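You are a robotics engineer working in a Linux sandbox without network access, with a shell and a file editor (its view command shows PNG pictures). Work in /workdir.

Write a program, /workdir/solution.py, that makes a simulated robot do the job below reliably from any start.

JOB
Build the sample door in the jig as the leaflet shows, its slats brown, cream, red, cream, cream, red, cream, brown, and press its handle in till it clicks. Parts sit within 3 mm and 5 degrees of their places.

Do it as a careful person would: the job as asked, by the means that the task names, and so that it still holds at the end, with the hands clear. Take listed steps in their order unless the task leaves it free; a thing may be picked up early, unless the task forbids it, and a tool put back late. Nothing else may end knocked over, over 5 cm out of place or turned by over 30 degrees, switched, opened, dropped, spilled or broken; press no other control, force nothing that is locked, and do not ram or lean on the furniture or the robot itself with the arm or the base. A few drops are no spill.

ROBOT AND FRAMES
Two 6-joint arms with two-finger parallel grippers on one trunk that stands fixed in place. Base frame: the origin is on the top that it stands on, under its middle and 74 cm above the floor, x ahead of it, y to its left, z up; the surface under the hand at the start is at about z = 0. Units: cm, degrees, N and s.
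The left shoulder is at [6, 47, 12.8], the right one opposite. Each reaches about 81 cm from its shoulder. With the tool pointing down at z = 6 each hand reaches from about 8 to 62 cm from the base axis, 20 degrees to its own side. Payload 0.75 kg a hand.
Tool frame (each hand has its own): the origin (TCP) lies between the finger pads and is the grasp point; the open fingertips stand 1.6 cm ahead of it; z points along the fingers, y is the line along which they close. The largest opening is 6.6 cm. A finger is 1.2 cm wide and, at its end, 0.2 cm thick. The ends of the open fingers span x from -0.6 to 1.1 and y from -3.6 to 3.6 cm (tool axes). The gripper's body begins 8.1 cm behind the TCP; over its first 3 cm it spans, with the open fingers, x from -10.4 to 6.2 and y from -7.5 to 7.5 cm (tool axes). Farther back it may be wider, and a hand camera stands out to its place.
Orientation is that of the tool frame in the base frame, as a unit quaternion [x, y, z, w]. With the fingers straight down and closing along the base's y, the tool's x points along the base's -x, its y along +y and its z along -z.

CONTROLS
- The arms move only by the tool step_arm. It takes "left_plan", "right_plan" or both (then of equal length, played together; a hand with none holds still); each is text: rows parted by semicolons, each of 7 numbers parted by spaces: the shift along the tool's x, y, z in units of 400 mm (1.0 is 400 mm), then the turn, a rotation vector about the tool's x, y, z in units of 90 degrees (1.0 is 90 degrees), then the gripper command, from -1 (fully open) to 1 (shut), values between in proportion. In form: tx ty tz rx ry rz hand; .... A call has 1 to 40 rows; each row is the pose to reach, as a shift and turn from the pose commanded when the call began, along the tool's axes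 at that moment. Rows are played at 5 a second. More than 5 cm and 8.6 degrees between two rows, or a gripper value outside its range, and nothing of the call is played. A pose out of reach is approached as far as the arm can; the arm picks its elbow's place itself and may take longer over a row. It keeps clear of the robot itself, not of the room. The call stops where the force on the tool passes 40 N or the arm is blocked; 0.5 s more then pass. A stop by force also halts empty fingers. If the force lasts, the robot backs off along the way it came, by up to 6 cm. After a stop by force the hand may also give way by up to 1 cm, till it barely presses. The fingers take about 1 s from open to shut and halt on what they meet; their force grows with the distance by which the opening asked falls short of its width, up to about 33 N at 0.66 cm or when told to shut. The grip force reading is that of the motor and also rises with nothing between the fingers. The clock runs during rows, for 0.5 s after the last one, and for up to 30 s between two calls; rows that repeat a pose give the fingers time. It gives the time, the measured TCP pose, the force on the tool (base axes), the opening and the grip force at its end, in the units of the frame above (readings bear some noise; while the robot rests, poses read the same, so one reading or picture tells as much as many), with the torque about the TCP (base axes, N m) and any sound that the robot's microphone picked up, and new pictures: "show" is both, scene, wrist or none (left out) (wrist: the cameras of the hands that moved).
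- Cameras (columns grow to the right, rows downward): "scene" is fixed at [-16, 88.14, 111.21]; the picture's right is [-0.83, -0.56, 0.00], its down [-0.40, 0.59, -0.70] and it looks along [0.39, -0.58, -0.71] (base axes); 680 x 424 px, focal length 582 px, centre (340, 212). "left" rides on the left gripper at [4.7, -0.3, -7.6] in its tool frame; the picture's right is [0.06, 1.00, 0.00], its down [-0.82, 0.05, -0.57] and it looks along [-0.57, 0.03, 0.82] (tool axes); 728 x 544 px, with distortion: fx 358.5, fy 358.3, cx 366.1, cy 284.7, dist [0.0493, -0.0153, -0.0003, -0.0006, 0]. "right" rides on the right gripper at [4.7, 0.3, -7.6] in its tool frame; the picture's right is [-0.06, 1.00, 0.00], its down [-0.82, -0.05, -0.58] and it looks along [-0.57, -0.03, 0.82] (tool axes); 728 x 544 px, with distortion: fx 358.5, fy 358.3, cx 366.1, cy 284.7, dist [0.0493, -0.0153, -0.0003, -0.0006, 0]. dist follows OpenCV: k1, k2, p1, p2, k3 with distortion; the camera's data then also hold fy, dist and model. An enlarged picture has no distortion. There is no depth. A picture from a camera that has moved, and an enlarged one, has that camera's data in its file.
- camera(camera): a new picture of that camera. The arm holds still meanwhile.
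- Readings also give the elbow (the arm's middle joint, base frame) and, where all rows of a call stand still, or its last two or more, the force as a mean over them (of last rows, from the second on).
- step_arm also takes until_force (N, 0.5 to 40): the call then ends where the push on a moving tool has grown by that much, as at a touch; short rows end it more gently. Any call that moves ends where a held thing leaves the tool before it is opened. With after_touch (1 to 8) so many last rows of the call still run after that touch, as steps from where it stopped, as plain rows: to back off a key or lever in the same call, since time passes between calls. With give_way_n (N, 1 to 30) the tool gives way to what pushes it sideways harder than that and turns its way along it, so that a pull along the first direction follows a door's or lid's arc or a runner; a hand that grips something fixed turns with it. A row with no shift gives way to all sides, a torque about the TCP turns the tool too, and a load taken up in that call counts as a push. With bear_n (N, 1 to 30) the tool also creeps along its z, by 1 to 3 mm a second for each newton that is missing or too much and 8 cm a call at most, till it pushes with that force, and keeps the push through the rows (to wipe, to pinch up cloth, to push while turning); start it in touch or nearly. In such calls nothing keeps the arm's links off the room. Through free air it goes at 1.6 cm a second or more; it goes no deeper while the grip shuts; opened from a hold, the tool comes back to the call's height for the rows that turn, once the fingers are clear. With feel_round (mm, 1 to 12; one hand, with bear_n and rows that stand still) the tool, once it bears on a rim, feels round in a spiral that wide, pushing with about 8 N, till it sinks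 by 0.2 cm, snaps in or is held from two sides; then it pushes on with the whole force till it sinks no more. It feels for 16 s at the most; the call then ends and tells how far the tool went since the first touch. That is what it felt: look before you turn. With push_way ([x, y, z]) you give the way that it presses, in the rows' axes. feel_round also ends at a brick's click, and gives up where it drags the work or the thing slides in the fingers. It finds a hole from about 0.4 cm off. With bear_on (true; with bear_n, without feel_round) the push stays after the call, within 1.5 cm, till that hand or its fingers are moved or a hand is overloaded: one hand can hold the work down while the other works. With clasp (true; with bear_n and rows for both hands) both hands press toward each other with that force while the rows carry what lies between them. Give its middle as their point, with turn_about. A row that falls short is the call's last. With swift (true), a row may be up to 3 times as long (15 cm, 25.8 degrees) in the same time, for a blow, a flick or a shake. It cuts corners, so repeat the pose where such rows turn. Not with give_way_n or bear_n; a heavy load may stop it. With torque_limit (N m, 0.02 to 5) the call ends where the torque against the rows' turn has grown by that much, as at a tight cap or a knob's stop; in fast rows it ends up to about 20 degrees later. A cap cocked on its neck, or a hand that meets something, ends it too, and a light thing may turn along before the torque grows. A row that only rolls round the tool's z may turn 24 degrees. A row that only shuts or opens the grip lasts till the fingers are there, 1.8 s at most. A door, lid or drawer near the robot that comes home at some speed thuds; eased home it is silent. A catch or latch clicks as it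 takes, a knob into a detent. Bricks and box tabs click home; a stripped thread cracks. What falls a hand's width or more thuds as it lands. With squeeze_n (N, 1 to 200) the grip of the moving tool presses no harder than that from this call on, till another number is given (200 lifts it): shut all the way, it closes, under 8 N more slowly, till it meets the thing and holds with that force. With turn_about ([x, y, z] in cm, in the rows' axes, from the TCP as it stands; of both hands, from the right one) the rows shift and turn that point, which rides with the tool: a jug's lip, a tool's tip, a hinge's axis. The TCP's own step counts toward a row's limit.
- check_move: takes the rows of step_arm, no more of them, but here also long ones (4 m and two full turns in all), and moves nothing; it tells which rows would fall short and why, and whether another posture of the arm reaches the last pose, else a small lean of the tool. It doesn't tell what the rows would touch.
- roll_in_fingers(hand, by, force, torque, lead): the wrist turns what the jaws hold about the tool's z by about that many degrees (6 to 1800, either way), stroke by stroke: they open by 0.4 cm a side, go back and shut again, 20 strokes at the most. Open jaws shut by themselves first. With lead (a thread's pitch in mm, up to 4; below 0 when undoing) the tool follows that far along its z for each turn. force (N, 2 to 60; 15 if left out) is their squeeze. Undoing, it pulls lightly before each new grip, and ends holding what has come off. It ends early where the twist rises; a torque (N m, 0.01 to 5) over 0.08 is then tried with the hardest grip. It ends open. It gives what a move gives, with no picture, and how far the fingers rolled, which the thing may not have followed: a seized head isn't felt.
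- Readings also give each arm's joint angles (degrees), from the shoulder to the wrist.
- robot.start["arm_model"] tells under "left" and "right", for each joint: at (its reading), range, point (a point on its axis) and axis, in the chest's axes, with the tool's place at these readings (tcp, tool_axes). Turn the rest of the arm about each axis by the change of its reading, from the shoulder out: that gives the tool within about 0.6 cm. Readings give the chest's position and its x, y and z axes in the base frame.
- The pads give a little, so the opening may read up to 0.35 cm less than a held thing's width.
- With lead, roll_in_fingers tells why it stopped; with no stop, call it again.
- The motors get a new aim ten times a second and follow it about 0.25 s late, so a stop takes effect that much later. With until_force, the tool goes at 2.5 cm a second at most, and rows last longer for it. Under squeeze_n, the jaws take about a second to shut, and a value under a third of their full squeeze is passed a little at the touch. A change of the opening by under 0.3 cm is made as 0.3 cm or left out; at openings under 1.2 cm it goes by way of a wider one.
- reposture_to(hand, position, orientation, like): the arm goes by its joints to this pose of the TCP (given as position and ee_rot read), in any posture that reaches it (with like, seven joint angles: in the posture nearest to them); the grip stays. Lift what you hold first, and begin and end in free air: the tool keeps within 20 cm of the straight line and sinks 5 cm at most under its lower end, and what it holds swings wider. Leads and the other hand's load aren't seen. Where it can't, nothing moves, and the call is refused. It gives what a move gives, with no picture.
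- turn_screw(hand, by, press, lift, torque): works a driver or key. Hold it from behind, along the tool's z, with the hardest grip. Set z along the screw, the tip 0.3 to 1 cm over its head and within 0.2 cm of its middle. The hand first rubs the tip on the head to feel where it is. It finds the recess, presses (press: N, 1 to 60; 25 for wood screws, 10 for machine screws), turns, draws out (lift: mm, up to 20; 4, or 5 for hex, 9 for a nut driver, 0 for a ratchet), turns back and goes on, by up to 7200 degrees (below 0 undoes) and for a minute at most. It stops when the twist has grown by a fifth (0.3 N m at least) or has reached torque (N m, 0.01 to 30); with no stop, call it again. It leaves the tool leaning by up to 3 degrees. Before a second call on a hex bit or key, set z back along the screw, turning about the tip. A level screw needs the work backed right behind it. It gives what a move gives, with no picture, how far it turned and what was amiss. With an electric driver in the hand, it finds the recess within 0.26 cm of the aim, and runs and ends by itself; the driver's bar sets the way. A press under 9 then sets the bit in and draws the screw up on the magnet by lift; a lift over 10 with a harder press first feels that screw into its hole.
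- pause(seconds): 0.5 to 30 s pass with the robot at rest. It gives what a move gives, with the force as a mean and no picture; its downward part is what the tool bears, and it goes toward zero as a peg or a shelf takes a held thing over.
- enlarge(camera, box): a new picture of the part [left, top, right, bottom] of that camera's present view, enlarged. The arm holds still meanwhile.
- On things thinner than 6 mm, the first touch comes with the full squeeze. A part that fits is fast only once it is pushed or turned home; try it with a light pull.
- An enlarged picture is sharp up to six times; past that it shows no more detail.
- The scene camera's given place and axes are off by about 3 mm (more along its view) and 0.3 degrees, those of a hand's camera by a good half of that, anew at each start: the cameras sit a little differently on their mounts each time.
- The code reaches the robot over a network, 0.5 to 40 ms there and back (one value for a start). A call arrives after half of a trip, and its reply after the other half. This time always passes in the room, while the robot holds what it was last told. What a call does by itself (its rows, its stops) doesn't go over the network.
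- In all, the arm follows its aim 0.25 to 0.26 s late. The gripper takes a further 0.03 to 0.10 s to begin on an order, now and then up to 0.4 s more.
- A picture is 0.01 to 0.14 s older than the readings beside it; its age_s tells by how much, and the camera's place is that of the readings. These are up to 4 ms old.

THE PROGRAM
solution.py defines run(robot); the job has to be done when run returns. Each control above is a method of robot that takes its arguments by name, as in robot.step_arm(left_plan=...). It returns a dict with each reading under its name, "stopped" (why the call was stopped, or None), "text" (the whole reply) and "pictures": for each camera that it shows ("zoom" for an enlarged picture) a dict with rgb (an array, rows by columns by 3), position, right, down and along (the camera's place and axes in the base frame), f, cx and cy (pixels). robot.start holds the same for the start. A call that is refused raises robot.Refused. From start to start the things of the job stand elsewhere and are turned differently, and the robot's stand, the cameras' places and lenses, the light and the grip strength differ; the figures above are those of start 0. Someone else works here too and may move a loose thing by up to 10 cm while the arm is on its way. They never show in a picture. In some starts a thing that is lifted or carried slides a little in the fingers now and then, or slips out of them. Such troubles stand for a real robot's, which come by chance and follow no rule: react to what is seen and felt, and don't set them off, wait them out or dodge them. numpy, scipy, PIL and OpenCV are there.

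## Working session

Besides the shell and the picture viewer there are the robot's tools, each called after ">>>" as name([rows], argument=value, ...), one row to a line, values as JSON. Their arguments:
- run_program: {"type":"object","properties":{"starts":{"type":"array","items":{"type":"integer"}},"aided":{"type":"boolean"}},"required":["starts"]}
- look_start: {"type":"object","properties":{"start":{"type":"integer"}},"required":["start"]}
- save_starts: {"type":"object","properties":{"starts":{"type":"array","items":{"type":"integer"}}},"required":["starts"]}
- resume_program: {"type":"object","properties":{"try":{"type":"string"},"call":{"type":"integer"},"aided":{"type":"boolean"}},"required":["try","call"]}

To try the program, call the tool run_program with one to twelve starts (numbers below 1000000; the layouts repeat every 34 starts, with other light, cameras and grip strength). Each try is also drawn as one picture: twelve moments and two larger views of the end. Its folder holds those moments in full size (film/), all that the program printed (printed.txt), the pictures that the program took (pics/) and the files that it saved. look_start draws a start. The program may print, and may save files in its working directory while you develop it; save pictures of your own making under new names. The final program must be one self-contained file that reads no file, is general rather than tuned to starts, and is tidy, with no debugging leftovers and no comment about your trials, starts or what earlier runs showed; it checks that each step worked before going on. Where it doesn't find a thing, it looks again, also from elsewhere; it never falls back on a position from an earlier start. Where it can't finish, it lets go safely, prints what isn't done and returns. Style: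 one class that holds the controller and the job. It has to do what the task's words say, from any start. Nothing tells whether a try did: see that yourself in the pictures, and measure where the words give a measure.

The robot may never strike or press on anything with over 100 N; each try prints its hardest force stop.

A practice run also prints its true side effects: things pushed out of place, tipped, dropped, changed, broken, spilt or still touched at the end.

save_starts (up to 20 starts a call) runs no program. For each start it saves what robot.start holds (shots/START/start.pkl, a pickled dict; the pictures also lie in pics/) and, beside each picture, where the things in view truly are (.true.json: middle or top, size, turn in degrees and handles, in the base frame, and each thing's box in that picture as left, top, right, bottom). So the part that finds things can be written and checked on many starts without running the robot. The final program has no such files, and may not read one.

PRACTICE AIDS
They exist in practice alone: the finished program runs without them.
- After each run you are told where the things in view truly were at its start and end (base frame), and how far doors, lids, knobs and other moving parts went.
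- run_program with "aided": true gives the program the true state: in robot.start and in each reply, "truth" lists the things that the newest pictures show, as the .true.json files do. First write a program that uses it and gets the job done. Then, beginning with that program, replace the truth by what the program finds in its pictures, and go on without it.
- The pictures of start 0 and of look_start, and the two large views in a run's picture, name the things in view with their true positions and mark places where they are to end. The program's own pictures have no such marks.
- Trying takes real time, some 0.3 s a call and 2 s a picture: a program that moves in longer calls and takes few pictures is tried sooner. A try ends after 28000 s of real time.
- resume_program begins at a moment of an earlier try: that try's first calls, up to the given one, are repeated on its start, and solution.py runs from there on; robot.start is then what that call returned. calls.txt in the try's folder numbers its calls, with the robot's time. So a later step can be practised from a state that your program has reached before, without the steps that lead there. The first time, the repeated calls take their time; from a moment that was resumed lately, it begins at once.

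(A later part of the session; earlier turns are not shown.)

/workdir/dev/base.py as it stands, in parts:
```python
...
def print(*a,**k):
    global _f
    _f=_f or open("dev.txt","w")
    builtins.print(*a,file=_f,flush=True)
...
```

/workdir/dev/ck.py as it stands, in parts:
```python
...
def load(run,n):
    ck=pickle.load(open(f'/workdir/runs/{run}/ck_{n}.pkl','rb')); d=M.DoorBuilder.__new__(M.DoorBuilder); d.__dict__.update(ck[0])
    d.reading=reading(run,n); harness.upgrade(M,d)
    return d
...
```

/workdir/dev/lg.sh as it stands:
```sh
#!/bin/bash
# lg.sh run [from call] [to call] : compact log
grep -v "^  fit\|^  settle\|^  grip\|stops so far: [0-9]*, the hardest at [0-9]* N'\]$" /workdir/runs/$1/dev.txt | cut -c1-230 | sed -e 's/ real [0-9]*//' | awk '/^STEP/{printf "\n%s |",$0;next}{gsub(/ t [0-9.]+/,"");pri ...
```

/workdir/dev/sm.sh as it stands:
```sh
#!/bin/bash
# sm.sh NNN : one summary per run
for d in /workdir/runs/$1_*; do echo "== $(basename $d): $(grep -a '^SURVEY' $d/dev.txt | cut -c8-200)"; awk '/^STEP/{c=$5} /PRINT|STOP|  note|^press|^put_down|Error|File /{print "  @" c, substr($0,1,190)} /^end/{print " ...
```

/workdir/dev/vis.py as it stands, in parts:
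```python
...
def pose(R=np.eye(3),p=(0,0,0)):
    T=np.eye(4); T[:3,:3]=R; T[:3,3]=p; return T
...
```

```bash
cd /workdir; cat src/b_vision.py
```

```text
# ---------------------------------------------------------------- fitting shapes to pictures

def view_of(picture):
    tone = cv2.GaussianBlur(16 * np.sqrt(picture["rgb"].astype(np.float32)), (0, 0), 0.7)
    lens = picture.get("dist")
    return Record(rgb=picture["rgb"], tone=tone, size=np.array(tone.shape[1::-1]), screens=[],
                  pose=frame(picture["position"], [picture[axis] for axis in ("right", "down", "along")]),
                  focal=np.array([picture["f"], picture.get("fy", picture["f"])]),
                  centre=np.array([picture["cx"], picture["cy"]]) - 0.5, lens=np.zeros(4) if lens is None else lens[:4])


def project(view, points, pose=None):
    """The pixels of points; those behind the camera land far outside the picture."""
    local = carry(inverse(view.pose if pose is None else pose), points)
    x, y = np.moveaxis(local[..., :2] / np.maximum(local[..., 2:], 0.5), -1, 0)
    k1, k2, p1, p2 = view.lens
    r = np.minimum(x * x + y * y, 2.5)
    scale = 1 + k1 * r + k2 * r * r
    bent = np.stack([x * scale + 2 * p1 * x * y + p2 * (r + 2 * x * x),
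                     y * scale + 2 * p2 * x * y + p1 * (r + 2 * y * y)], -1)
    return np.where(local[..., 2:] > 0.5, bent * view.focal + view.centre, -1e4)


def in_picture(view, pixels, border=3):
    return ((pixels > border) & (pixels < view.size - border)).all(-1)


def sample(image, pixels):
    places = pixels.reshape(len(pixels), -1, 2).astype(np.float32)
    values = cv2.remap(image, places, None, cv2.INTER_LINEAR, borderMode=cv2.BORDER_REPLICATE)
    return values.reshape(*pixels.shape[:-1], -1)


def screens_of(view, bodies):
    return solids([(view.pose @ T, boxes) for T, boxes in view.screens] + [(b.pose, b.shape.boxes) for b in bodies])


def freedom(movers, about, spread):
    """Lets views and bodies move together in the frame about, by six standard deviations or a matrix root."""
    root = np.diag(spread)[:, np.nonzero(spread)[0]] if np.ndim(spread) == 1 else spread
    return Record(movers=movers, about=about.copy(), root=np.array(root, float))


def visible_sites(view, bodies, others, freedoms):
    """The edge pieces that a view should show, and how each freedom moves them across themselves, in pixels."""
    packed, rows = screens_of(view, bodies + others), []
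    for number, body in enumerate(bodies):
        sites, R = body.shape.sites, body.pose[:3, :3]
        middle, half = carry(body.pose, sites.middle), sites.half @ R.T
        ends = np.stack([middle - half, middle + half])
        pixels = project(view, ends)
        seen = in_picture(view, pixels).all(0) & (length(pixels[1] - pixels[0]) > 1.5)
        for end in ends:
            seen[seen] = ~hidden(packed, (end + 0.06 * sites.out @ R.T)[seen], view.pose[:3, 3])
        middle, along = middle[seen], (pixels[1] - pixels[0])[seen] / 2
        pixel, normal = project(view, middle), unit(along[:, ::-1] * (-1, 1))
        pull = np.stack([((project(view, middle + 1e-3 * e) - pixel) * normal).sum(-1) * 1e3 for e in np.eye(3)], -1)
        slopes = []
        for free in freedoms:
            sign = any(m is body for m in free.movers) - any(m is view for m in free.movers)
            twist = np.radians(np.cross(middle - free.about[:3, 3], pull))
            slopes.append(sign * np.hstack([pull @ free.about[:3, :3], twist @ free.about[:3, :3]]) @ free.root)
        rows.append((pixel, along, normal, np.hstack(slopes), length(pull), sites.edge[seen] + 1000 * number))
    return Record(**dict(zip(("pixel", "along", "normal", "slope", "scale", "edge"), map(np.concatenate, zip(*rows)))))


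def edge_strength(view, sites, offsets):
    """The colour step across each site at these offsets, with only its peaks kept apart, in units of the noise."""
    line = sites.pixel[:, None] + np.linspace(-1, 1, 7)[:, None] * sites.along[:, None]
    across = offsets[:, None] * sites.normal[:, None]
    sides = [sample(view.tone, line[:, None] + (across + side * sites.normal[:, None])[:, :, None]).mean(2)
             for side in (-0.75, 0.75)]
    strength = length(sides[1] - sides[0]) / view.noise
    peak = np.zeros(strength.shape, bool)
    peak[:, 1:-1] = (strength[:, 1:-1] >= strength[:, 2:]) & (strength[:, 1:-1] > strength[:, :-2])
    return strength, peak & in_picture(view, sites.pixel[:, None] + across, 1)


def edge_candidates(view, sites):
    """For each edge of the shapes, the straight lines in the picture that it may be."""
    reach = int(np.clip(3 * length(sites.slope).max(), 5, 70))
    strength, peak = edge_strength(view, sites, np.arange(-reach, reach + 1.0))
    evidence = np.where(peak, np.clip(np.log(strength / 2.5 + 1e-6), -0.5, 1.6), -0.5)
    evidence = np.maximum(evidence, maximum_filter(evidence, (1, 3)) * 0.8 - 0.1)
    evidence = np.pad(evidence, ((0, 0), (reach + 2, reach + 2)), constant_values=-0.5)
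    lines = []
    for edge in np.unique(sites.edge):
        index = np.nonzero(sites.edge == edge)[0]
        slope, run = sites.slope[index[[0, -1]]], length(sites.pixel[index] - sites.pixel[index[0]])
        spread, swing = length(slope.mean(0)) + 1, length(slope[1] - slope[0]) / 2 + 0.3
        offset, tilt = np.meshgrid(*[np.arange(-n, n + 1) for n in np.minimum([3 * spread, 3 * swing], reach).astype(int)])
        place = offset[..., None] + tilt[..., None] * (2 * run / max(run[-1], 1e-6) - 1)
        score = evidence[index, np.rint(place).astype(int) + 2 * reach + 2].sum(-1) * 2.2 / len(index) ** 0.5
        rank = score - 0.5 * (offset / spread) ** 2 - 0.5 * (tilt / swing) ** 2
        good = (rank == maximum_filter(rank, (5, 3))) & (score > 0.7)
        best = np.argsort(-rank[good])[:7]
        if len(best):
            lines.append(Record(slope=slope, ends=np.stack([offset - tilt, offset + tilt], -1)[good][best],
                                score=score[good][best], noise=0.9 + 0.03 * spread + 0.015 * sites.scale[index].mean()))
    return lines


def best_match(lines, start, width=150):
    """Beam search for the choice of lines that one motion explains best."""
    mean, spread, score = -start[None], np.eye(len(start))[None], np.zeros(1)
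    for line in sorted(lines, key=lambda line: -line.score.max()):
        cross = spread @ line.slope.T
        weight = inverse(line.slope @ cross + line.noise ** 2 * np.eye(2))
        miss = line.ends - (mean @ line.slope.T)[:, None]
        gain = (line.score - 0.5 * (miss @ weight * miss).sum(-1)
                + 0.5 * np.log(np.linalg.det(weight) * line.noise ** 4)[:, None])
        sure = (np.linalg.det(weight) * line.noise ** 4 > 0.1) & (gain.max(1) > 0)
        options = score[:, None] + np.c_[np.where(sure, -1e3, 0), np.where(gain > -4, gain, -1e3)]
        keep = np.argsort(-options.ravel())[:width]
        parent, choice = np.divmod(keep[options.ravel()[keep] > options.max() - 40], options.shape[1])
        blend = (cross @ weight)[parent] * (choice > 0)[:, None, None]
        mean = mean[parent] + (blend @ miss[parent, choice - 1][..., None])[..., 0]
        spread, score = spread[parent] - blend @ np.swapaxes(cross[parent], 1, 2), options[parent, choice]
    return start + mean[0]


def fit_edges(views, bodies, others, freedoms):
    """Moves views and bodies, as their freedoms allow, till the bodies' edges lie on those in the pictures.

    The other bodies only hide edges. Each body gets the number of its pieces of edge that were in view and the
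    share of them that was found; each freedom gets its step and the covariance that is left of that step.
    """
    starts = {id(mover): (mover, mover.pose.copy()) for free in freedoms for mover in free.movers}
    cuts = np.cumsum([0] + [free.root.shape[1] for free in freedoms])
    state = np.zeros(cuts[-1])
    offsets = np.arange(-4, 4.1, 0.5)
    for view in views:
        view.noise = max(1.0, np.median(length(view.tone[::5, 2::5] - view.tone[::5, :-2:5])) * 0.5)
    for tolerance in (None, None, 1.5, 1.0, 0.7, 0.7):
        sights = [(view, visible_sites(view, bodies, others, freedoms)) for view in views]
        sights = [(view, sites) for view, sites in sights if len(sites.edge)]
        if tolerance is None:
            state = best_match([line for sight in sights for line in edge_candidates(*sight)], state)
        else:
            normal, pull, tally = np.eye(len(state)), -state, np.zeros((2, len(bodies)))
            for view, sites in sights:
                strength, peak = edge_strength(view, sites, offsets)
                noise = tolerance * (0.8 + 0.01 * sites.scale)
                near = peak * np.minimum(strength, 8) / (1 + (offsets / noise[:, None]) ** 2)
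                pick = np.clip(near.argmax(1), 1, len(offsets) - 2)
                low, top, high = (strength[np.arange(len(pick)), pick + k] for k in (-1, 0, 1))
                miss = offsets[pick] + np.clip(0.25 * (low - high) / np.minimum(low - 2 * top + high, -1e-6), -0.5, 0.5)
                real = np.clip(top / 3 - 0.6, 0, 1) * peak.any(1)
                weight = real / (noise ** 2 + miss ** 2)
                normal += sites.slope.T @ (sites.slope * weight[:, None])
                pull += sites.slope.T @ (weight * miss)
                found = (real > 0.3) & (abs(miss) < 2 * noise)
                tally += [np.bincount(sites.edge // 1000, w, len(bodies)) for w in (None, found)]
            state = state + np.linalg.solve(normal, pull)
        for mover, pose in starts.values():
            mover.pose = pose
        for free, a, b in zip(freedoms, cuts, cuts[1:]):
            free.step = free.root @ state[a:b]
            for mover in free.movers:
                mover.pose = free.about @ pose_of(free.step) @ inverse(free.about) @ mover.pose
    for free, a, b in zip(freedoms, cuts, cuts[1:]):
        free.left = free.root @ inverse(normal)[a:b, a:b] @ free.root.T
    for body, shown, found in zip(bodies, *tally):
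        body.shown, body.found = shown, found / max(shown, 1)


# ---------------------------------------------------------------- finding things in a picture

EDGE_BINS = 12
# How much lighter, redder and yellower than the bench each stuff looks, as logarithms.
TINTS = {
    "bench": box((-1.2, 0.17), (-0.09, 0.055), 0.13),
    "cream": box((0.11, 1), (-0.17, 0.08), (-0.11, 0.3)),
    "red": box((-1.5, 0.2), (0.28, 1), (-0.2, 0.4)),
    "brown": box((-2, -0.2), (0.05, 0.28), (-0.2, 0.2)),
    "oak": box((-1.3, -0.04), (0.025, 0.22), (-0.2, 0.17)),
    "brass": box(3, (-0.3, 0.6), (0.25, 3)),
    "green": box((-1.3, 0.2), (-0.7, -0.16), 0.3),
    "paper": box((-0.45, 1.5), (-0.3, 0.02), (-0.7, -0.1)),
}
STUFFS = {"slat": ("cream", "red", "brown"), "rail": ("oak",), "slotted rail": ("oak",), "stile": ("oak",),
          "handle": ("brass",), "stand": ("green",), "jig": ("green",), "leaflet": ("paper",)}


def on_level(view, pixels, height):
    """The points at this height that the pixels show; rays that never get there land far away."""
    matrix = np.array([[view.focal[0], 0, view.centre[0]], [0, view.focal[1], view.centre[1]], [0, 0, 1]])
    flat = cv2.undistortPoints(pixels.reshape(-1, 1, 2).astype(float), matrix, np.array(view.lens, float))[:, 0]
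    rays = (np.c_[flat, np.ones(len(flat))] @ view.pose[:3, :3].T).reshape(pixels.shape[:-1] + (3,))
    return view.pose[:3, 3] + rays * (height - view.pose[2, 3]) / np.minimum(rays[..., 2:], -1e-3)


def tints_of(view, bench):
    """How much lighter, redder and yellower each pixel is than the bench around it; bench marks every fourth pixel."""
    red, green, blue = np.moveaxis(2 * np.log(view.tone + 8), -1, 0)
    tints = np.dstack([green, red - green, green - blue])
    coarse, unclipped = tints[2::4, 2::4], view.tone[2::4, 2::4, 0] < 252
    wooden = bench & unclipped & (coarse[..., 1] > 0.02) & (coarse[..., 2] > 0.03)
    base = np.zeros_like(coarse) + np.median(coarse[wooden] if wooden.any() else coarse.reshape(-1, 3), 0)
    for spread, dark, light in ((16, -0.6, 0.4), (9, -0.3, 0.2), (6, -0.17, 0.12)):
        off = coarse - base
        off[..., 1:] *= unclipped[..., None]
        plain = bench & (abs(off[..., 1:]) < (0.04, 0.08)).all(-1) & (off[..., 0] > dark) & (off[..., 0] < light)
        sums = np.dstack([off, np.ones_like(off[..., 0])]) * plain[..., None]
        near, wide = (cv2.GaussianBlur(sums, (0, 0), s) for s in (spread, 20))
        base += np.dstack([near[..., :1] / (near[..., 3:] + 0.02), wide[..., 1:3] / (wide[..., 3:] + 0.02)])
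    tints -= cv2.resize(base, view.size)
    tints[..., 1] = np.where(view.tone[..., 0] < 252, tints[..., 1], np.maximum(tints[..., 1], 0))
    return tints


def likeness(tints, stuff):
    """From 1 where the tints lie well within those of this stuff to -1 where they lie well outside."""
    low, high = TINTS[stuff]
    return np.clip((np.minimum(tints - low, high - tints) / (0.08, 0.025, 0.05)).min(-1), -1, 1)


def look_up(view, points):
    x, y = np.moveaxis(np.rint(project(view, points)).clip(0, view.size - 1).astype(int), -1, 0)
    return view.tints[y, x], view.free[y, x]


def hollow_score(view, model, poses):
    """From 1 where a shape's slot or groove shows dark between its lips to -1 where it should show and doesn't."""
    spots = [(x, y, model.half[2]) for y in (0, -0.6, 0.6) for x in np.linspace(-0.9, 0.9, 8) * model.hollow]
    tints, seen = (a.reshape(len(poses), 3, 8, -1) for a in look_up(view, carry(poses, spots)))
    darker = tints[:, 1:, :, 0].min(1) - tints[:, 0, :, 0]
    facing = unit(carry(inverse(poses), view.pose[None, :3, 3]))[:, 0, 2]
    return (np.clip(darker / 0.12 - 1, -1, 1) * seen.all((1, 3))).mean(1) * np.clip(facing / 0.25 - 0.6, 0, 1)


def outline_score(view, model, stuffs, poses):
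    """For poses of a shape: how well the picture bears them out, the stuff that fits best and the share in view."""
    sites = model.sites
    middle, half, out = sites.middle[sites.convex], sites.half[sites.convex], sites.out[sites.convex]
    facing = unit(carry(inverse(poses), view.pose[None, :3, 3]) - middle) * out
    which, site = np.nonzero(facing.max(-1) > 0)
    front, back = facing[which, site].max(-1), facing[which, site].min(-1)
    centres, halves, outs = (carry(poses, points)[which, site] for points in (middle, middle + half, middle + 0.3 * out))
    centre, along = project(view, centres), project(view, halves) - project(view, centres)
    x, y = np.rint(centre).clip(0, view.size - 1).astype(int).T
    edge = view.edges[np.rint(np.arctan2(along[:, 1], along[:, 0]) / np.pi * EDGE_BINS).astype(int) % EDGE_BINS, y, x]
    weight = np.minimum(length(along) / 2.5, 1) * np.minimum(front / 0.3, 1) * np.where(half[site, 0] > 0, 1, 1.5)
    tints, free = look_up(view, outs)
    rim = weight * view.free[y, x] * free * (back < 0) * (centres[:, 2] < 8)

    def mean(values, weights):
        return np.bincount(which, values * weights, len(poses)) / (np.bincount(which, weights, len(poses)) + 1.5)
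    top, seen = look_up(view, carry(poses, top_of(model, poses[0])))
    fills = np.array([(likeness(top, stuff) * seen).sum(1) / (seen.sum(1) + 1.5) for stuff in stuffs])
    score = 2 * mean(edge, weight * view.free[y, x]) + 1.5 * fills.max(0) + mean(likeness(tints, "bench"), rim)
    score += 0.7 * hollow_score(view, model, poses) if model.hollow else 0
    return score / 4.5, fills.argmax(0), mean(view.free[y, x], weight)


def prepare_search(view, bodies):
    """Gives a view its line segments and maps of its edges, its tints and what the bodies and the robot leave free."""
    ground = on_level(view, np.stack(np.meshgrid(*[np.arange(2, n, 4) for n in view.size]), -1), 0.0)
    free = ~hidden(screens_of(view, bodies), ground.reshape(-1, 3), view.pose[:3, 3]).reshape(ground.shape[:2])
    free = cv2.erode(free.astype(np.uint8), np.ones((3, 3)))
    view.tints = tints_of(view, (free > 0) & (abs(ground[..., :2] - (28, 0)) < (42, 62)).all(-1))
    view.free = cv2.resize(free, view.size, interpolation=cv2.INTER_NEAREST) > 0
    view.free[:3], view.free[-3:], view.free[:, :3], view.free[:, -3:] = False, False, False, False
    gx, gy = (cv2.Sobel(view.tone, -1, *order, scale=1.5 / 8) for order in ((1, 0), (0, 1)))
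    maps, steps, total = [], np.linspace(-3.5, 3.5, 15), np.ones((1, 3))
    for angle in np.arange(EDGE_BINS) * np.pi / EDGE_BINS:
        cos, sin, streak = float(np.cos(angle)), float(np.sin(angle)), np.zeros((9, 9), np.float32)
        np.add.at(streak, tuple(np.rint(4 + np.outer((sin, cos), steps)).astype(int)), 1 / len(steps))
        across, along = (np.sqrt(cv2.transform(cv2.filter2D(a * gx + b * gy, -1, streak) ** 2, total))
                         for a, b in ((-sin, cos), (cos, sin)))
        ridge = across - 0.7 * cv2.GaussianBlur(across, (0, 0), 3.0) - along
        evidence = np.clip(np.log(np.maximum(ridge, 1e-3) / 1.5), -1, 1.2)
        maps.append(np.maximum(evidence, cv2.dilate(evidence, np.ones((3, 3))) - 0.4))
    view.edges = np.array(maps)
    finder = cv2.createLineSegmentDetector(quant=1.2)
    found = [finder.detect(view.tone[..., k].astype(np.uint8))[0] for k in (0, 2)]
    segments = np.concatenate([np.zeros((0, 1, 4))] + [lines for lines in found if lines is not None]).reshape(-1, 2, 2)
    middle = segments.mean(1).astype(int).clip(0, view.size - 1)
    view.segments = segments[view.free[middle[:, 1], middle[:, 0]] & (length(segments[:, 1] - segments[:, 0]) > 18)]


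def guesses(view, model, rest):
    """Poses of a resting shape that put one of its long level edges on a line segment of the picture."""
    sites, poses = model.sites, [np.zeros((0, 4, 4))]
    for edge in np.unique(sites.edge[sites.convex & (sites.half[:, 0] > 0)]):
        middles = sites.middle[sites.edge == edge]
        centre, half = carry(rest, middles).mean(0), len(middles) * sites.half[sites.edge == edge][0, 0] / 0.72
        ends = on_level(view, view.segments, centre[2])
        span = length(ends[:, 1] - ends[:, 0])
        ends = ends[(span > 0.4 * half) & (span < 2.3 * half) & (half > 0.6 * model.half[0])]
        ends = np.concatenate([ends, ends[:, ::-1]])
        heading = np.degrees(np.arctan2(*(ends[:, 1] - ends[:, 0]).T[1::-1]))
        for end, sign in ((0, 1), (1, -1)):
            poses.append(shift(*ends[:, end].T) @ turn("z", heading) @ shift(sign * half, 0, 0) @ shift(*-centre))
    poses = np.concatenate(poses)
    return poses[(abs(poses[:, :2, 3] - (28, 0)) < (42, 62)).all(1)]


def polish(view, kind, rest, poses, random):
    """Moves places on the bench to where the picture bears a resting thing out best; gives them as sightings."""
    model, stuffs, sway = SHAPES[kind], STUFFS[kind], (np.arange(24) % 2)[:, None]
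    for scale in (1, 0.6, 0.3, 0.15):
        along, across, angle = random.normal(0, scale, (3, 24, len(poses))) * (np.arange(24) > 0)[:, None]
        tries = poses @ shift(1.6 * along * (1 - 0.8 * sway), 0.25 * across * sway, 0) @ turn("z", 1.5 * angle * sway)
        rated = [a.reshape(24, -1) for a in outline_score(view, model, stuffs, tries.reshape(-1, 4, 4) @ rest)]
        best = (rated[0] + 0.3 * np.minimum(rated[2], 0.6)).argmax(0)
        poses, scores, choices, shares = (a[best, np.arange(len(poses))] for a in (tries, *rated))
    ranks = scores + 0.6 * shares - 0.005 * length(poses[:, :3, 3] - view.pose[:3, 3])
    return [Record(kind=kind, shape=model, pose=pose @ rest, stuff=stuffs[choice], score=score, share=share, rank=rank,
                   inspected=False)
            for pose, choice, score, share, rank in zip(poses, choices, scores, shares, ranks)]


def search(view, kind, rest, random, count=20):
    """The likely sightings of a resting thing in a prepared view."""
    poses, best = guesses(view, SHAPES[kind], rest), []
    if len(poses):
        top, seen = look_up(view, carry(poses @ rest, top_of(SHAPES[kind], rest)[::4]))
        poses = poses[np.max([((likeness(top, stuff) > 0) * seen).sum(1) for stuff in STUFFS[kind]], 0) >= 2]
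    if len(poses):
        score, _, share = outline_score(view, SHAPES[kind], STUFFS[kind], poses @ rest)
        rank = score + 0.3 * np.minimum(share, 0.6)
        while len(best) < count and rank.max() > 0.25:
            best.append(poses[rank.argmax()])
            near = inverse(best[-1]) @ poses
            rank[(abs(near[:, :2, 3]) < (3, 0.5)).all(1) & (near[:, 0, 0] > 0.995)] = -np.inf
    return polish(view, kind, rest, np.array(best), random) if best else []


def covered(view, thing, others):
    """The share of a thing's top that lies, in the picture, within the other things."""
    if not others:
        return 0.0
    eye, spots = view.pose[:3, 3], carry(thing.pose, top_of(thing.shape, thing.pose))
    beyond = eye + (spots - eye) * (1 + 8 / length(spots - eye))[:, None]
    return hidden(solids([(other.pose, other.shape.bounds + [[-0.2], [0.2]]) for other in others]), beyond, eye).mean()
```

```bash
cd /workdir; ls runs | tail -12; ls runs/020_start34 | head -20; ls runs/020_start34 | wc -l; cat runs/020_start34/printed.txt | head -30; dev/sm.sh 020 | cut -c1-200; cat dev/ck.py dev/edit.py dev/t_plan.py
```

```text
015_start5
016_start23
016_start3
017_start23
018_start3
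019_start3
020_start34
020_start35
020_start36
020_start37
020_start38
020_start39
calls.pkl
calls.txt
ck_102.pkl
ck_119.pkl
ck_120.pkl
ck_129.pkl
ck_147.pkl
ck_163.pkl
ck_164.pkl
ck_173.pkl
ck_178.pkl
ck_193.pkl
ck_209.pkl
ck_210.pkl
ck_218.pkl
ck_232.pkl
ck_248.pkl
ck_249.pkl
ck_260.pkl
ck_276.pkl
71
Part 4: no free way for the right arm.
The door is built and its handle has clicked in.
== 020_start34: 76.0 [41.02 -4.78] offset [0.04 0.14] worst 0.6 minrank 0.98  ['leaflet', 'stand']
  @54 put_down ['right'] call 55
  @173 Part 4: no free way for the right arm.
  @625 press ['handle'] call 626
  @625   note ['heard: snap']
  @625 The door is built and its handle has clicked in.
  end 974.0 955
== 020_start35: 97.4 [40.84 -9.83] offset [-0.23  0.24] worst 0.7 minrank 0.94 MISSED rail oak [29.3 -2.7]; EXTRA rail oak [29.31  3.77] r1.07 ['leaflet', 'stand']
  @63 put_down ['right'] call 64
  @80 put_down ['right'] call 81
  @98 Part 1: the stile doesn't go in.
  @166 put_down ['right'] call 167
  @173 Part 1: the stile isn't where it was.
  @183 put_down ['right'] call 184
  @200 Part 1: the stile isn't made out over the door.
  @811 press ['handle'] call 812
  @811   note ['heard: snap']
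  @811 The door is built and its handle has clicked in.
  end 1238.5 1205
== 020_start36: 75.8 [40.66 -0.41] offset [-0.38 -0.35] worst 0.7 minrank 0.93 FLIP stile; FLIP stile ['leaflet', 'stand']
  @55 put_down ['left'] call 56
  @431   STOP left call 440 [ -17.   25.   87.    2.   69. -117.] [49. 34.  7.] stopped in row 6 (left hand): the held thing left the tool ['stopped in r
  @431 Part 10: the slat has slipped out of the left hand.
  @700 press ['handle'] call 701
  @700   note ['heard: snap']
  @700 The door is built and its handle has clicked in.
  end 1043.3 1021
== 020_start37: 78.1 [ 35.98 -10.7 ] offset [ 0.03 -0.58] worst 0.6 minrank 0.95 EXTRA slat red [31.57 56.25] r0.91 ['leaflet', 'stand']
  @332 Part 8: the left hand doesn't get to the rail.
  @555 Part 12: the slat isn't where it was.
  @679 press ['handle'] call 680
  @679   note ['heard: snap']
  @679 The door is built and its handle has clicked in.
  end 1026.5 1065
== 020_start38: 87.9 [40.81 -0.06] offset [-0.15 -0.05] worst 0.4 minrank 0.97  ['leaflet', 'stand']
  @68 put_down ['right'] call 69
  @687 press ['handle'] call 688
  @687   note ['heard: snap']
  @687 The door is built and its handle has clicked in.
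  end 1039.0 1044
== 020_start39: 85.5 [40.42  0.12] offset [-0.72  0.04] worst 0.5 minrank 0.91 FLIP stile ['leaflet', 'stand']
  @46 Part 1: the slat isn't where it was.
  @115 Part 3: the left hand doesn't get to the rail.
  @479 Part 11: there is no grasp for the cream slat.
  @485 Part 11: there is no grasp for the cream slat.
  @489 Part 11: there is no grasp for the cream slat.
  @493 Part 11: there is no grasp for the cream slat.
  @497 Part 11: there is no grasp for the cream slat.
  @501 Part 11: there is no grasp for the cream slat.
  @507 Part 11: there is no grasp for the cream slat.
  @513 Part 11: there is no grasp for the cream slat.
  @517 Part 11: there is no grasp for the cream slat.
  @521 Part 11: there is no grasp for the cream slat.
  @529 Part 11: there is no grasp for the cream slat.
  @529 Not done: the slat can't be brought into its place. Not in place: cream slat, brown slat, oak slotted rail, brass handle.
  end 863.3 769
import pickle,numpy as np,sys,glob
sys.path.insert(0,'/workdir/dev'); import build,harness; M=build.load()
np.set_printoptions(suppress=True,precision=2,linewidth=200)
def calls(run): return pickle.load(open(f'/workdir/runs/{run}/calls.pkl','rb'))
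def load(run,n):
    ck=pickle.load(open(f'/workdir/runs/{run}/ck_{n}.pkl','rb')); d=M.DoorBuilder.__new__(M.DoorBuilder); d.__dict__.update(ck[0])
    d.reading=reading(run,n); harness.upgrade(M,d)
    return d
def reading(run,n): return [r for m,name,k,r in calls(run) if m<=n and 'left_position' in r][-1]
"""edit.py: reads stdin with blocks '@@ file' followed by defs; replaces same-named defs (top level or methods) or appends."""
import sys,re,ast,textwrap
def spans(text):
    out={}; L=text.splitlines(True)
    starts=[(i,m) for i,l in enumerate(L) if (m:=re.match(r'^(    )?def (\w+)',l))]
    top=None
    for i,m in starts:
        ind=len(m.group(1) or '')
        if ind==4:
            k=i
            while k>=0 and not re.match(r'^(def|class) ',L[k]): k-=1
            if k>=0 and L[k].startswith('def'): continue
        j=i+1
        while j<len(L) and (not L[j].strip() or len(L[j])-len(L[j].lstrip())>ind): j+=1
        while not L[j-1].strip(): j-=1
        out[(ind,m.group(2))]=(i,j)
    return out,L
import glob
for block in re.split(r'^@@ *',sys.stdin.read(),flags=re.M)[1:]:
    head,body=block.split('\n',1); head=head.split(); S,B=spans(body); after=head[0] if head else None
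    if after=='delete':
        for name in head[1:]:
            for f in sorted(glob.glob('/workdir/src/*.py')):
                s,L=spans(open(f).read())
                for k in[(0,name),(4,name)]:
                    if k in s:
                        a,b=s[k]
                        while a>0 and not L[a-1].strip(): a-=1
                        open(f,'w').write(''.join(L[:a]+L[b:])); print('deleted',name)
        continue
    for key,(i,j) in sorted(S.items(),key=lambda t:t[1]):
        new=B[i:j]; done=False
        for f in sorted(glob.glob('/workdir/src/*.py')):
            s,L=spans(open(f).read())
            if key in s: a,b=s[key]; open(f,'w').write(''.join(L[:a]+new+L[b:])); done=True; break
        if not done:
            for f in sorted(glob.glob('/workdir/src/*.py')):
                s,L=spans(open(f).read())
                if (key[0],after) in s: a,b=s[(key[0],after)]; open(f,'w').write(''.join(L[:b]+['\n']*(1 if key[0] else 2)+new+L[b:])); done=True; break
        if not done: print('NOT PLACED',key)
        after=key[1]
from harness import *
import fake,glob
M=fake.M; globals().update({k:v for k,v in M.__dict__.items() if k[0]!='_'})
verbose='-v' in sys.argv
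for run in [a for a in sys.argv[1:] if a!='-v']:
    st=int(run.split('start')[-1]); d=DoorBuilder(fake.Fake(st%34)); arms=d.arms
    restore(d,(glob.glob(f'../runs/{run}/ck_survey.pkl') or sorted(glob.glob(f'../runs/{run}/ck_*.pkl'),key=lambda f:int(f.split('ck_')[1][:-4])))[0]); d.arms=arms
    d.loose=true_parts(M,st); out=[]; t=time.time()
    for p in d.loose: p.stuff={'walnut':'brown','maple':'cream','cherry':'red'}.get(p.wood,p.wood)
    pairs=d.room(d.loose)[1:]+[(d.jig.pose,DOOR_HULL)]; out+=[f'[MOVE {p.kind} {p.pose[:2,3].round()} {bool(d.any_picking(p))}]' for p in d.loose if p.kind!='stile' and not d.any_picking(p,pairs,(0,))]
    for step,(kind,stuff) in enumerate(STEPS):
        place=d.place_for(step); C=[p for p in d.loose if (p.kind,p.stuff)==(kind,stuff)]; p=None
        for part in C:
            p=d.plan_pick(part,place,(0,)) or d.plan_pick(part,place,(-15,15))
            if p: break
            out.append(f'[NO {kind} {part.pose[:2,3].round()} {np.degrees(np.arctan2(*part.pose[1::-1,0])):.0f}]')
        if p:
            g=p.grasp; s=d.good_seatings(p.hand,part,place,[g]); txt='d'
            if not s:
                r=d.plan_handover(p.hand,part,g,d.good_seatings(OTHER[p.hand],part,place,grasps_for(part.kind),40)); txt='h' if r else '[NO HANDOVER]'
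                s=d.good_seatings(OTHER[p.hand],part,place,[r[0]]) if r else None
            out.append(p.hand[0]+txt+(f'{s[0].grasp.side}' if s and kind=='handle' else '')+(f'({s[0].route[-1,2,3]-place[2,3]:.0f})' if s and s[0].route[-1,2,3]-place[2,3]>1.5 else ''))
            if verbose and s: s=s[0]; print(f'{kind:6.6} {p.hand[0]} s{g.spot:+.0f} l{g.lean:+.0f} c{p.cost:.1f} | {s.hand[0]} k{s.grasp.side} s{s.grasp.spot:+.0f} l{s.grasp.lean:+.0f} c{s.cost:.1f}')
        d.loose=[o for o in d.loose if o is not part]; part.pose=part.place=place; d.built.append(part)
    print(st,d.jig.pose[:2,3].round(),' '.join(out),'%.0fs'%(time.time()-t),flush=True)
```

```bash
cd /workdir; ls runs/020_start34 | grep -v ^ck_; ls runs/020_start34/film; ls runs/020_start34/pics | tail -5; ls runs | head -30; dev/lg.sh 020_start34 | tail -4 | cut -c1-1500; tail -40 runs/020_start34/dev.txt | cut -c1-260
```

```text
calls.pkl
calls.txt
dev.txt
film
film.png
fits
pics
printed.txt
solution.py
00_0s.png
01_51s.png
02_76s.png
03_122s.png
04_164s.png
05_236s.png
06_296s.png
07_418s.png
08_522s.png
09_721s.png
10_852s.png
11_974s.png
676_right.png
680_right.json
680_right.png
694_right.json
694_right.png
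003_start3
004_start3
005_start3
006_start3
007_start3
008_start3
009_start3
010_start0
010_start6
011_start22
011_start23
011_start3
012_start3
012_start40
013_start3
014_start3
015_start0
015_start23
015_start30
015_start5
016_start23
016_start3
017_start23
018_start3
019_start3
020_start34
020_start35
020_start36
020_start37
020_start38
STEP 13 None call 594 t 892.9 | confirm [] call 594;   heights [ 0.02 -0.22];
STEP 13 None call 595 t 892.9 | pick ['handle'] call 595;
STEP 13 right call 608 t 917.0 | watch ['handle'] call 609;
STEP 14 None call 625 t 942.3 | confirm [] call 625;   heights [0.04 0.05]; press ['handle'] call 626;   heights [-0.04  0.08];   trace press 0.0 1.8 -0.11 False;   trace press 0.5 5.0 -0.09 False;   trace press 1.0 6.5 -0.06 False;   trace press 1.5 7.5 -0.04 False;   trace press 2.0 9.7 -0.01 False;   trace press 2.5 12.1 -0.01 False;   trace press 3.0 13.2 0.03 False;   note ['heard: snap'];   trace press 3.5 18.2 0.15 True;   heights [-0.06 -0.06]; PRINT The door is built and its handle has clicked in.; finish [] call 643; end 974.0 955;
STEP 13 None call 595 t 892.9
pick ['handle'] call 595 t 892.9 real 866
  fit 177 call 599 90:0.96 | [-0.02  0.01  0.07 -0.18 -0.16 -0.12] [ 0.01 -0.18  0.   -0.19 -0.01 -0.05] 0.1s
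  settle r True n=3 0.05 0.39
  fit 178 call 604 69:0.94 | [-0.02  0.05 -0.06  0.02 -0.03 -0.02] [ 0.01 -0.02 -0.    0.01  0.04  0.13] 0.1s
  settle r True n=0 0.12 0.27
  settle r True n=0 0.12 0.27
  grip r 0.0 -> 1.12 F 32.9 n=2
STEP 13 right call 608 t 917.0
  fit 179 call 609 61:0.89 | [ 0.12 -0.04  0.01 -1.32 -0.19 -0.05] [0. 0. 0. 0. 0. 0.] 0.0s
watch ['handle'] call 609 t 917.0 real 881
  fit 180 call 613 94:0.85 1:1.00 0:0.00 12:1.00 0:0.00 33:0.94 | [ 0.02 -0.04 -0.01  0.09  0.39  0.52] [-0.1  -0.1  -0.04 -0.1  -0.03 -0.29] [-0.15 -0.03 -0.11  0.3   0.07  0.02] 0.2s
  fit 181 call 613 98:0.85 3:1.00 0:0.00 12:1.00 5:0.80 33:0.97 | [ 0.01  0.06  0.07  0.14 -0.41  0.13] [-0.16 -0.14 -0.02  0.1  -0.15  0.22] [-0.09 -0.01 -0.14  0.2  -0.13 -0.1 ] 0.3s
  settle r True n=3 0.11 0.52
  fit 182 call 619 92:0.89 1:1.00 0:0.00 6:1.00 2:0.50 21:1.00 | [ 0.   -0.   -0.01 -0.02  0.19  0.12] [-0.08 -0.15  0.02 -0.17  0.06 -0.27] [-0.14 -0.03 -0.15  0.28 -0.01  0.02] 0.2s
  fit 183 call 622 93:0.94 2:1.00 0:0.00 3:1.00 3:1.00 10:1.00 | [-0.    0.01  0.02  1.2  -0.06 -0.04] [-0.08 -0.01  0.07 -0.24 -0.11 -0.15] [-0.11 -0.03 -0.14  0.19  0.05  0.08] 0.1s
  grip r 1.8 -> 1.82 F 0.1 n=1
STEP 14 None call 625 t 942.3
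confirm [] call 625 t 942.3 real 921
  fit 184 call 626 81:0.98 0:0.00 16:0.94 0:0.00 3:1.00 22:0.95 | [ 0.02  0.    0.04  0.49 -0.06 -0.35] [-0.09 -0.28 -0.04  0.25  0.03 -0.03] [-0.   -0.    0.01  0.01 -0.26  0.02] 0.1s
  heights [0.04 0.05]
press ['handle'] call 626 t 942.3 real 922
  fit 185 call 629 46:0.91 47:0.98 37:1.00 0:0.00 8:1.00 23:1.00 | [ 0.03  0.01 -0.02 -0.43 -0.73  0.38] [-0.25  0.14 -0.12 -0.15  0.46  0.4 ] [-0.   -0.05  0.01  0.01  0.26  0.01] 0.1s
  heights [-0.04  0.08]
  grip r 0.0 -> 0.0 F 25.5 n=1
  settle r True n=1 0.12 0.33
  trace press 0.0 1.8 -0.11 False
  trace press 0.5 5.0 -0.09 False
  trace press 1.0 6.5 -0.06 False
  trace press 1.5 7.5 -0.04 False
  trace press 2.0 9.7 -0.01 False
  trace press 2.5 12.1 -0.01 False
  trace press 3.0 13.2 0.03 False
  note ['heard: snap']
  trace press 3.5 18.2 0.15 True
  fit 186 call 643 66:0.98 0:0.00 20:1.00 17:1.00 3:0.67 42:0.95 | [ 0.03  0.02 -0.06 -0.57  0.   -0.23] [-0.2   0.21 -0.    0.03 -0.15  0.15] [-0.   -0.   -0.01 -0.07 -0.23  0.27] 0.1s
  heights [-0.06 -0.06]
PRINT The door is built and its handle has clicked in.
finish [] call 643 t 967.5 real 952
end 974.0 955
```

```bash
cd /workdir; python -c "
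import json
t=json.load(open('shots/0/pics/000_scene.true.json'))
print(t.keys())
for x in t['things'][:4]: print(x)
print([x['name'] for x in t['things']])
print({k:v for k,v in t.items() if k!='things'})
"; tail -5 runs/020_start34/calls.txt | cut -c1-200; python dev/mont.py /tmp/m.jpg 3 0.7 0 runs/020_start34/fits/18[0-6].jpg; cat dev/mont.py dev/show.py
```

```text
dict_keys(['time_s', 'things'])
{'name': 'grooved oak stile', 'centre': [41.5, -35.9, 1.0], 'size': [3.2, 1.9, 24.0], 'yaw': -83.0, 'tilt': 90, 'foot_top_z': [0.0, 1.9], 'box': [374, 136, 454, 169]}
{'name': 'grooved oak stile', 'centre': [35.7, -47.2, 1.0], 'size': [3.2, 1.9, 24.0], 'yaw': -95.0, 'tilt': 90, 'foot_top_z': [0.0, 1.9], 'box': [420, 128, 486, 160]}
{'name': 'plain oak rail', 'centre': [42.1, -25.4, 1.5], 'size': [16.5, 1.9, 3.0], 'yaw': 175.0, 'tilt': 0, 'foot_top_z': [0.0, 3.0], 'box': [380, 156, 419, 186]}
{'name': 'walnut slat', 'centre': [49.4, 27.2, 0.8], 'size': [16.5, 1.3, 1.6], 'yaw': -76.0, 'tilt': 0, 'foot_top_z': [0.0, 1.6], 'box': [239, 253, 272, 309]}
['grooved oak stile', 'grooved oak stile', 'plain oak rail', 'walnut slat', 'maple slat', 'cherry slat', 'maple slat', 'plain oak rail', 'maple slat', 'cherry slat', 'maple slat', 'walnut slat', 'slotted oak rail', 'brass carrying handle', 'leaflet']
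{'time_s': 0.0}
641 965.0 s step_arm
642 967.5 s step_arm
643 967.5 s camera
644 971.0 s step_arm
645 974.0 s step_arm
import cv2,numpy as np,sys
# usage: mont.py out cols scale rot files...
out,cols,sc,rot=sys.argv[1],int(sys.argv[2]),float(sys.argv[3]),int(sys.argv[4])
ims=[cv2.imread(f) for f in sys.argv[5:]]
if rot: ims=[cv2.rotate(i,cv2.ROTATE_180) for i in ims]
ims=[cv2.resize(i,None,fx=sc,fy=sc,interpolation=cv2.INTER_AREA if sc<1 else cv2.INTER_CUBIC) for i in ims]
H=max(i.shape[0] for i in ims);W=max(i.shape[1] for i in ims)
rows=(len(ims)+cols-1)//cols
M=np.zeros((rows*H,cols*W,3),np.uint8)
for k,i in enumerate(ims): M[k//cols*H:k//cols*H+i.shape[0],k%cols*W:k%cols*W+i.shape[1]]=i
cv2.imwrite(out,M)
import numpy as np, cv2
def overlay(M,view,bodies,others=(),sc=1.,crop=None,size=None):
    f=M.freedom([view],view.pose,[1,0,0,0,0,0]); s=M.visible_sites(view,list(bodies),list(others),[f])
    im=np.ascontiguousarray(view.rgb[...,::-1]); o=np.zeros(2)
    if crop is not None and len(s.pixel):
        lo=np.maximum(s.pixel.min(0)-crop,0).astype(int); hi=np.minimum(s.pixel.max(0)+crop,view.size).astype(int); im=im[lo[1]:hi[1],lo[0]:hi[0]]; o=lo
    if size: sc=min(size[0]/im.shape[1],size[1]/im.shape[0])
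    im=cv2.resize(im,None,fx=sc,fy=sc,interpolation=cv2.INTER_CUBIC if sc>1 else cv2.INTER_AREA)
    for p,a in zip(s.pixel,s.along):
        P=[tuple(np.round((((p+k*a*.6)-o+.5)*sc-.5)*16).astype(int).tolist()) for k in(-1,1)]
        cv2.line(im,P[0],P[1],(255,0,255),1,cv2.LINE_AA,4)
    return im
def label(im,t):
    cv2.putText(im,t,(3,13),0,.45,(0,0,0),3); cv2.putText(im,t,(3,13),0,.45,(0,255,255),1); return im
def grid(ims,cols):
    H=max(i.shape[0] for i in ims);W=max(i.shape[1] for i in ims); rows=(len(ims)+cols-1)//cols
    M=np.zeros((rows*H,cols*W,3),np.uint8)
    for k,i in enumerate(ims): M[k//cols*H:k//cols*H+i.shape[0],k%cols*W:k%cols*W+i.shape[1]]=i
    return M
```

View /tmp/m.jpg

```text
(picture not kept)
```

```bash
cd /workdir; awk '/^STEP 0 right call 98/,/^STEP 0 right call 166/' runs/020_start35/dev.txt | cut -c1-210 | head -60; dev/lg.sh 020_start35 | head -24 | cut -c1-260
```

```text
STEP 0 right call 98 t 171.9
  fit 35 call 99 21:0.95 | [-0.03  0.12 -0.11  0.19 -0.09 -0.15] [0. 0. 0. 0. 0. 0.] 0.0s
watch ['stile'] call 99 t 171.9 real 123
  fit 36 call 108 34:0.38 102:0.84 | [ 0.18  0.01  0.11  0.4  -5.13  0.75] [-0.06  0.1   0.02  0.09 -0.22  0.11] [-0.02 -0.09  0.18 -0.02 -0.3  -0.24] 0.1s
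  fit 37 call 108 44:0.48 106:0.89 | [ 0.14 -0.09  0.57 -0.17 -4.28  0.91] [-0.   -0.13 -0.   -0.34 -0.35  0.13] [-0.1  -0.01  0.14  0.11 -0.16 -0.32] 0.1s
  fit 38 call 108 32:0.44 101:0.84 | [-0.32  0.05 -0.03  0.98 -8.92 -0.11] [-0.05  0.08 -0.03  0.11 -0.25  0.1 ] [-0.04 -0.14  0.22 -0.11 -0.27 -0.26] 0.2s
  fit 39 call 108 42:0.45 94:0.83 | [-0.98  0.01  0.13  1.27 -8.27  0.08] [-0.02  0.03 -0.09  0.07 -0.31  0.05] [-0.04 -0.1   0.19 -0.04 -0.27 -0.24] 0.1s
  fit 40 call 108 28:0.46 125:0.86 | [ 0.59 -0.03  0.28 -0.03 -7.19  0.4 ] [-0.02  0.1  -0.04  0.17 -0.35  0.09] [-0.14 -0.08  0.13  0.01 -0.09 -0.28] 0.1s
  fit 41 call 108 48:0.48 112:0.94 | [ 0.79 -0.01 -0.61  1.61  7.18 -0.34] [-0.07  0.08 -0.08  0.18 -0.26 -0.08] [-0.1   0.08  0.29  0.31 -0.18 -0.22] 0.1s
  fit 42 call 108 46:0.78 116:0.91 | [ 0.07 -0.02 -0.22  2.31 -4.03  2.89] [-0.23  0.16 -0.11  0.37  0.   -0.22] [-0.12 -0.03  0.16  0.11 -0.11 -0.14] 0.2s
  fit 43 call 108 39:0.51 98:0.83 | [-0.24  0.05 -0.04  1.02  3.19  0.01] [-0.18  0.05 -0.08  0.11 -0.1  -0.2 ] [-0.02 -0.12  0.1  -0.06 -0.28 -0.29] 0.1s
  fit 44 call 108 39:0.38 127:0.83 | [-0.18  0.   -0.15 -0.31 -3.7   0.07] [-0.16  0.02 -0.1   0.08 -0.12 -0.19] [-0.15 -0.08  0.23 -0.01 -0.09 -0.12] 0.2s
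  fit 45 call 108 25:0.16 88:0.82 | [ 0.04 -0.02 -0.09 -0.09 -0.89 -0.09] [-0.04  0.01 -0.04 -0.01 -0.27  0.07] [-0.05 -0.01  0.16  0.12 -0.23 -0.36] 0.1s
  fit 46 call 108 40:0.47 127:0.81 | [ -0.14   0.01  -0.15  -1.22 -13.41  -0.13] [-0.16  0.02 -0.11  0.09 -0.11 -0.14] [-0.2   0.05  0.3   0.26 -0.01 -0.16] 0.2s
  fit 47 call 108 12:0.33 87:0.78 | [ 0.15 -0.01 -0.18 -0.05  0.3  -0.02] [-0.02  0.01 -0.1   0.06 -0.27  0.1 ] [-0.13 -0.1   0.23 -0.04 -0.13 -0.14] 0.1s
  fit 48 call 108 66:0.29 129:0.81 | [ 0.05  0.02 -0.07 -0.53  0.1   0.36] [-0.16  0.05 -0.11  0.17 -0.13 -0.19] [-0.19 -0.03  0.25  0.09 -0.01 -0.12] 0.2s
  fit 49 call 108 14:0.21 81:0.78 | [-0.11  0.    0.09 -0.05 -0.9   0.03] [-0.06  0.   -0.08  0.04 -0.26  0.01] [-0.13 -0.09  0.23 -0.03 -0.14 -0.12] 0.1s
  settle r False n=5 0.92 5.09
  fit 50 call 116 46:1.00 95:0.95 | [-0.01  0.07  0.09  0.33 -3.58  2.93] [-0.05  0.04 -0.19  0.3  -0.15  0.26] [-0.09 -0.23  0.15  0.05 -0.15 -0.14] 0.1s
  fit 51 call 119 46:0.98 103:0.91 | [ 0.15  0.04 -0.05  1.31 -1.92  2.82] [-0.06 -0.   -0.18  0.29 -0.22  0.08] [-0.03 -0.18  0.14  0.07 -0.23 -0.2 ] 0.1s
  fit 52 call 122 41:1.00 122:0.94 | [-0.08 -0.    0.07 -0.22  1.56 -1.2 ] [ 0.02  0.03 -0.11  0.33 -0.34  0.02] [-0.1  -0.33  0.13 -0.13 -0.19 -0.14] 0.1s
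  settle r False n=5 0.56 5.21
  fit 53 call 130 47:0.43 100:0.84 | [ 0.03  0.01  0.07 -1.31  1.7  -0.73] [-0.17 -0.04 -0.07  0.04 -0.05 -0.19] [-0.04 -0.15  0.36  0.12 -0.24 -0.27] 0.1s
  fit 54 call 130 44:0.98 91:0.89 | [ 0.22  0.04  0.02  0.07 -9.6   2.87] [-0.02 -0.07 -0.26  0.14 -0.26  0.17] [-0.03 -0.27  0.16 -0.03 -0.24 -0.21] 0.1s
  fit 55 call 133 44:1.00 81:0.88 | [ 0.25  0.07 -0.06  1.52 -2.77  1.47] [-0.03 -0.04 -0.34  0.32 -0.17  0.19] [-0.21 -0.16  0.19  0.1   0.06 -0.22] 0.1s
  fit 56 call 136 44:1.00 89:0.91 | [-0.11 -0.03 -0.04 -0.71  1.91  0.17] [-0.02  0.11 -0.12  0.36 -0.16  0.11] [-0.02 -0.27  0.08 -0.06 -0.3  -0.12] 0.1s
  settle r False n=5 0.73 6.14
  fit 57 call 144 44:0.34 85:0.87 | [ 0.06  0.03  0.08 -0.08 -0.55 -0.74] [-0.07 -0.1  -0.27  0.1  -0.23  0.04] [-0.09 -0.23  0.13  0.03 -0.13 -0.12] 0.1s
  fit 58 call 144 34:1.00 80:0.94 | [ 0.01 -0.   -0.02 -0.28 -8.01  1.64] [-0.02 -0.03 -0.23  0.19 -0.31  0.04] [-0.18 -0.27  0.17 -0.05  0.02 -0.15] 0.1s
  fit 59 call 147 32:1.00 73:0.92 | [ 0.01 -0.01 -0.04  2.29 -0.09  0.51] [-0.03  0.   -0.19  0.21 -0.24 -0.1 ] [-0.23 -0.11  0.21  0.19  0.04 -0.26] 0.1s
  fit 60 call 150 43:1.00 76:0.95 | [-0.25 -0.04  0.07 -0.9   1.63 -0.95] [ 0.02 -0.01 -0.2   0.3  -0.18  0.3 ] [ 0.   -0.23  0.06  0.01 -0.3  -0.13] 0.1s
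  settle r False n=5 1.00 6.84
  fit 61 call 158 47:0.32 74:0.82 | [-0.05  0.    0.05 -0.33 -1.59 -1.58] [-0.1  -0.03  0.5  -0.64  0.15 -0.19] [-0.05 -0.2   0.14  0.07 -0.18 -0.19] 0.2s
  fit 62 call 158 29:1.00 65:0.95 | [ 0.07  0.01 -0.01 -0.   -8.96  0.22] [-0.   -0.02 -0.18  0.21 -0.08  0.09] [-0.04 -0.25  0.18 -0.01 -0.22 -0.23] 0.1s
  fit 63 call 161 27:1.00 65:0.92 | [-0.03  0.01 -0.06  1.74 -0.32  0.52] [ 0.02 -0.02 -0.22  0.21 -0.25  0.02] [-0.01 -0.23  0.08  0.   -0.25 -0.07] 0.2s
PRINT Part 1: the stile doesn't go in.
  grip r 0.0 -> 3.47 F 33.3 n=2
STEP 0 right call 166 t 260.2
 SURVEY 97.4 [40.84 -9.83] offset [-0.23  0.24] worst 0.7 minrank 0.94 MISSED rail oak [29.3 -2.7]; EXTRA rail oak [29.31  3.77] r1.07 ['leaflet', 'stand'];
STEP 0 None call 52 t 97.4 | pick ['slat'] call 52;
STEP 0 right call 63 t 112.8 | put_down ['right'] call 64;
STEP 0 None call 69 t 123.1 | inspect ['stile'] call 69;
STEP 0 None call 71 t 127.8 | pick ['stile'] call 71;
STEP 0 right call 80 t 143.9 | put_down ['right'] call 81;
STEP 0 None call 86 t 152.2 | inspect ['stile'] call 86;
STEP 0 None call 88 t 155.9 | inspect ['stile'] call 88;
STEP 0 None call 90 t 159.8 | pick ['stile'] call 90;
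STEP 0 right call 98 t 171.9 | watch ['stile'] call 99; PRINT Part 1: the stile doesn't go in.;
STEP 0 right call 166 t 260.2 | put_down ['right'] call 167;
STEP 0 None call 173 t 274.0 | pick ['stile'] call 173; PRINT Part 1: the stile isn't where it was.;
STEP 0 None call 175 t 277.0 | pick ['stile'] call 175;
STEP 0 right call 183 t 287.1 | put_down ['right'] call 184;
STEP 0 None call 189 t 296.6 | pick ['stile'] call 189;
STEP 0 right call 200 t 312.8 | watch ['stile'] call 201; PRINT Part 1: the stile isn't made out over the door.;
STEP 0 right call 232 t 362.6 | hand_over ['right'] call 233;
STEP 0 left call 247 t 383.2 | watch ['stile'] call 248;
STEP 1 None call 262 t 403.5 | confirm [] call 262;   heights [-0.16 -0.16];
STEP 1 None call 263 t 403.5 | inspect ['stile'] call 265;
STEP 1 None call 267 t 411.4 | pick ['stile'] call 267;
STEP 1 right call 276 t 425.3 | watch ['stile'] call 277;
STEP 2 None call 291 t 453.1 | confirm [] call 291;   heights [0.01 0.01];
STEP 2 None call 292 t 453.1 | pick ['rail'] call 292;
```

```bash
cd /workdir; dev/lg.sh 020_start39 | head -8 | cut -c1-260; cat > /tmp/a.py <<'E'
import sys; sys.path.insert(0,'/workdir/dev')
from ck import *
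for n in (46,479,485):
    d=load('020_start39',n)
    print(n,[(p.kind[:4],p.stuff[:3],p.pose[:3,3].round(1).tolist(),round(np.degrees(np.arctan2(*p.pose[1::-1,0])))) for p in d.loose if p.pose[0,3]>50], d.fixtures['leaflet'].pose[:3,3], d.jig.pose[:3,3])
E
python /tmp/a.py
```

```text
 SURVEY 85.5 [40.42  0.12] offset [-0.72  0.04] worst 0.5 minrank 0.91 FLIP stile ['leaflet', 'stand'];
STEP 0 None call 46 t 85.5 | pick ['slat'] call 46; PRINT Part 1: the slat isn't where it was.;
STEP 0 None call 53 t 94.6 | inspect ['stile'] call 53;
STEP 0 None call 55 t 99.6 | pick ['stile'] call 55;
STEP 0 right call 64 t 113.6 | watch ['stile'] call 65;
STEP 1 None call 82 t 143.2 | confirm [] call 82;   heights [0.06 0.06];
STEP 1 None call 83 t 143.2 | inspect ['stile'] call 83;
STEP 1 None call 85 t 149.6 | pick ['stile'] call 85;
46 [('slat', 'cre', [51.8, 36.5, 0.8], 74), ('stil', 'oak', [51.9, -36.6, 0.9], 158), ('slot', 'oak', [57.8, -4.6, 1.5], -98), ('slat', 'cre', [55.6, 7.1, 0.8], -170)] [57.28 32.41 -0.  ] [40.42  0.12 -0.  ]
479 [('slot', 'oak', [57.8, -4.4, 1.5], -98), ('slat', 'cre', [65.1, 7.5, 0.8], -170)] [57.28 32.41 -0.  ] [40.42  0.12 -0.  ]
485 [('slot', 'oak', [57.8, -4.4, 1.5], -98), ('slat', 'cre', [65.1, 7.0, 0.8], 10)] [57.28 32.41 -0.  ] [40.42  0.12 -0.  ]
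```

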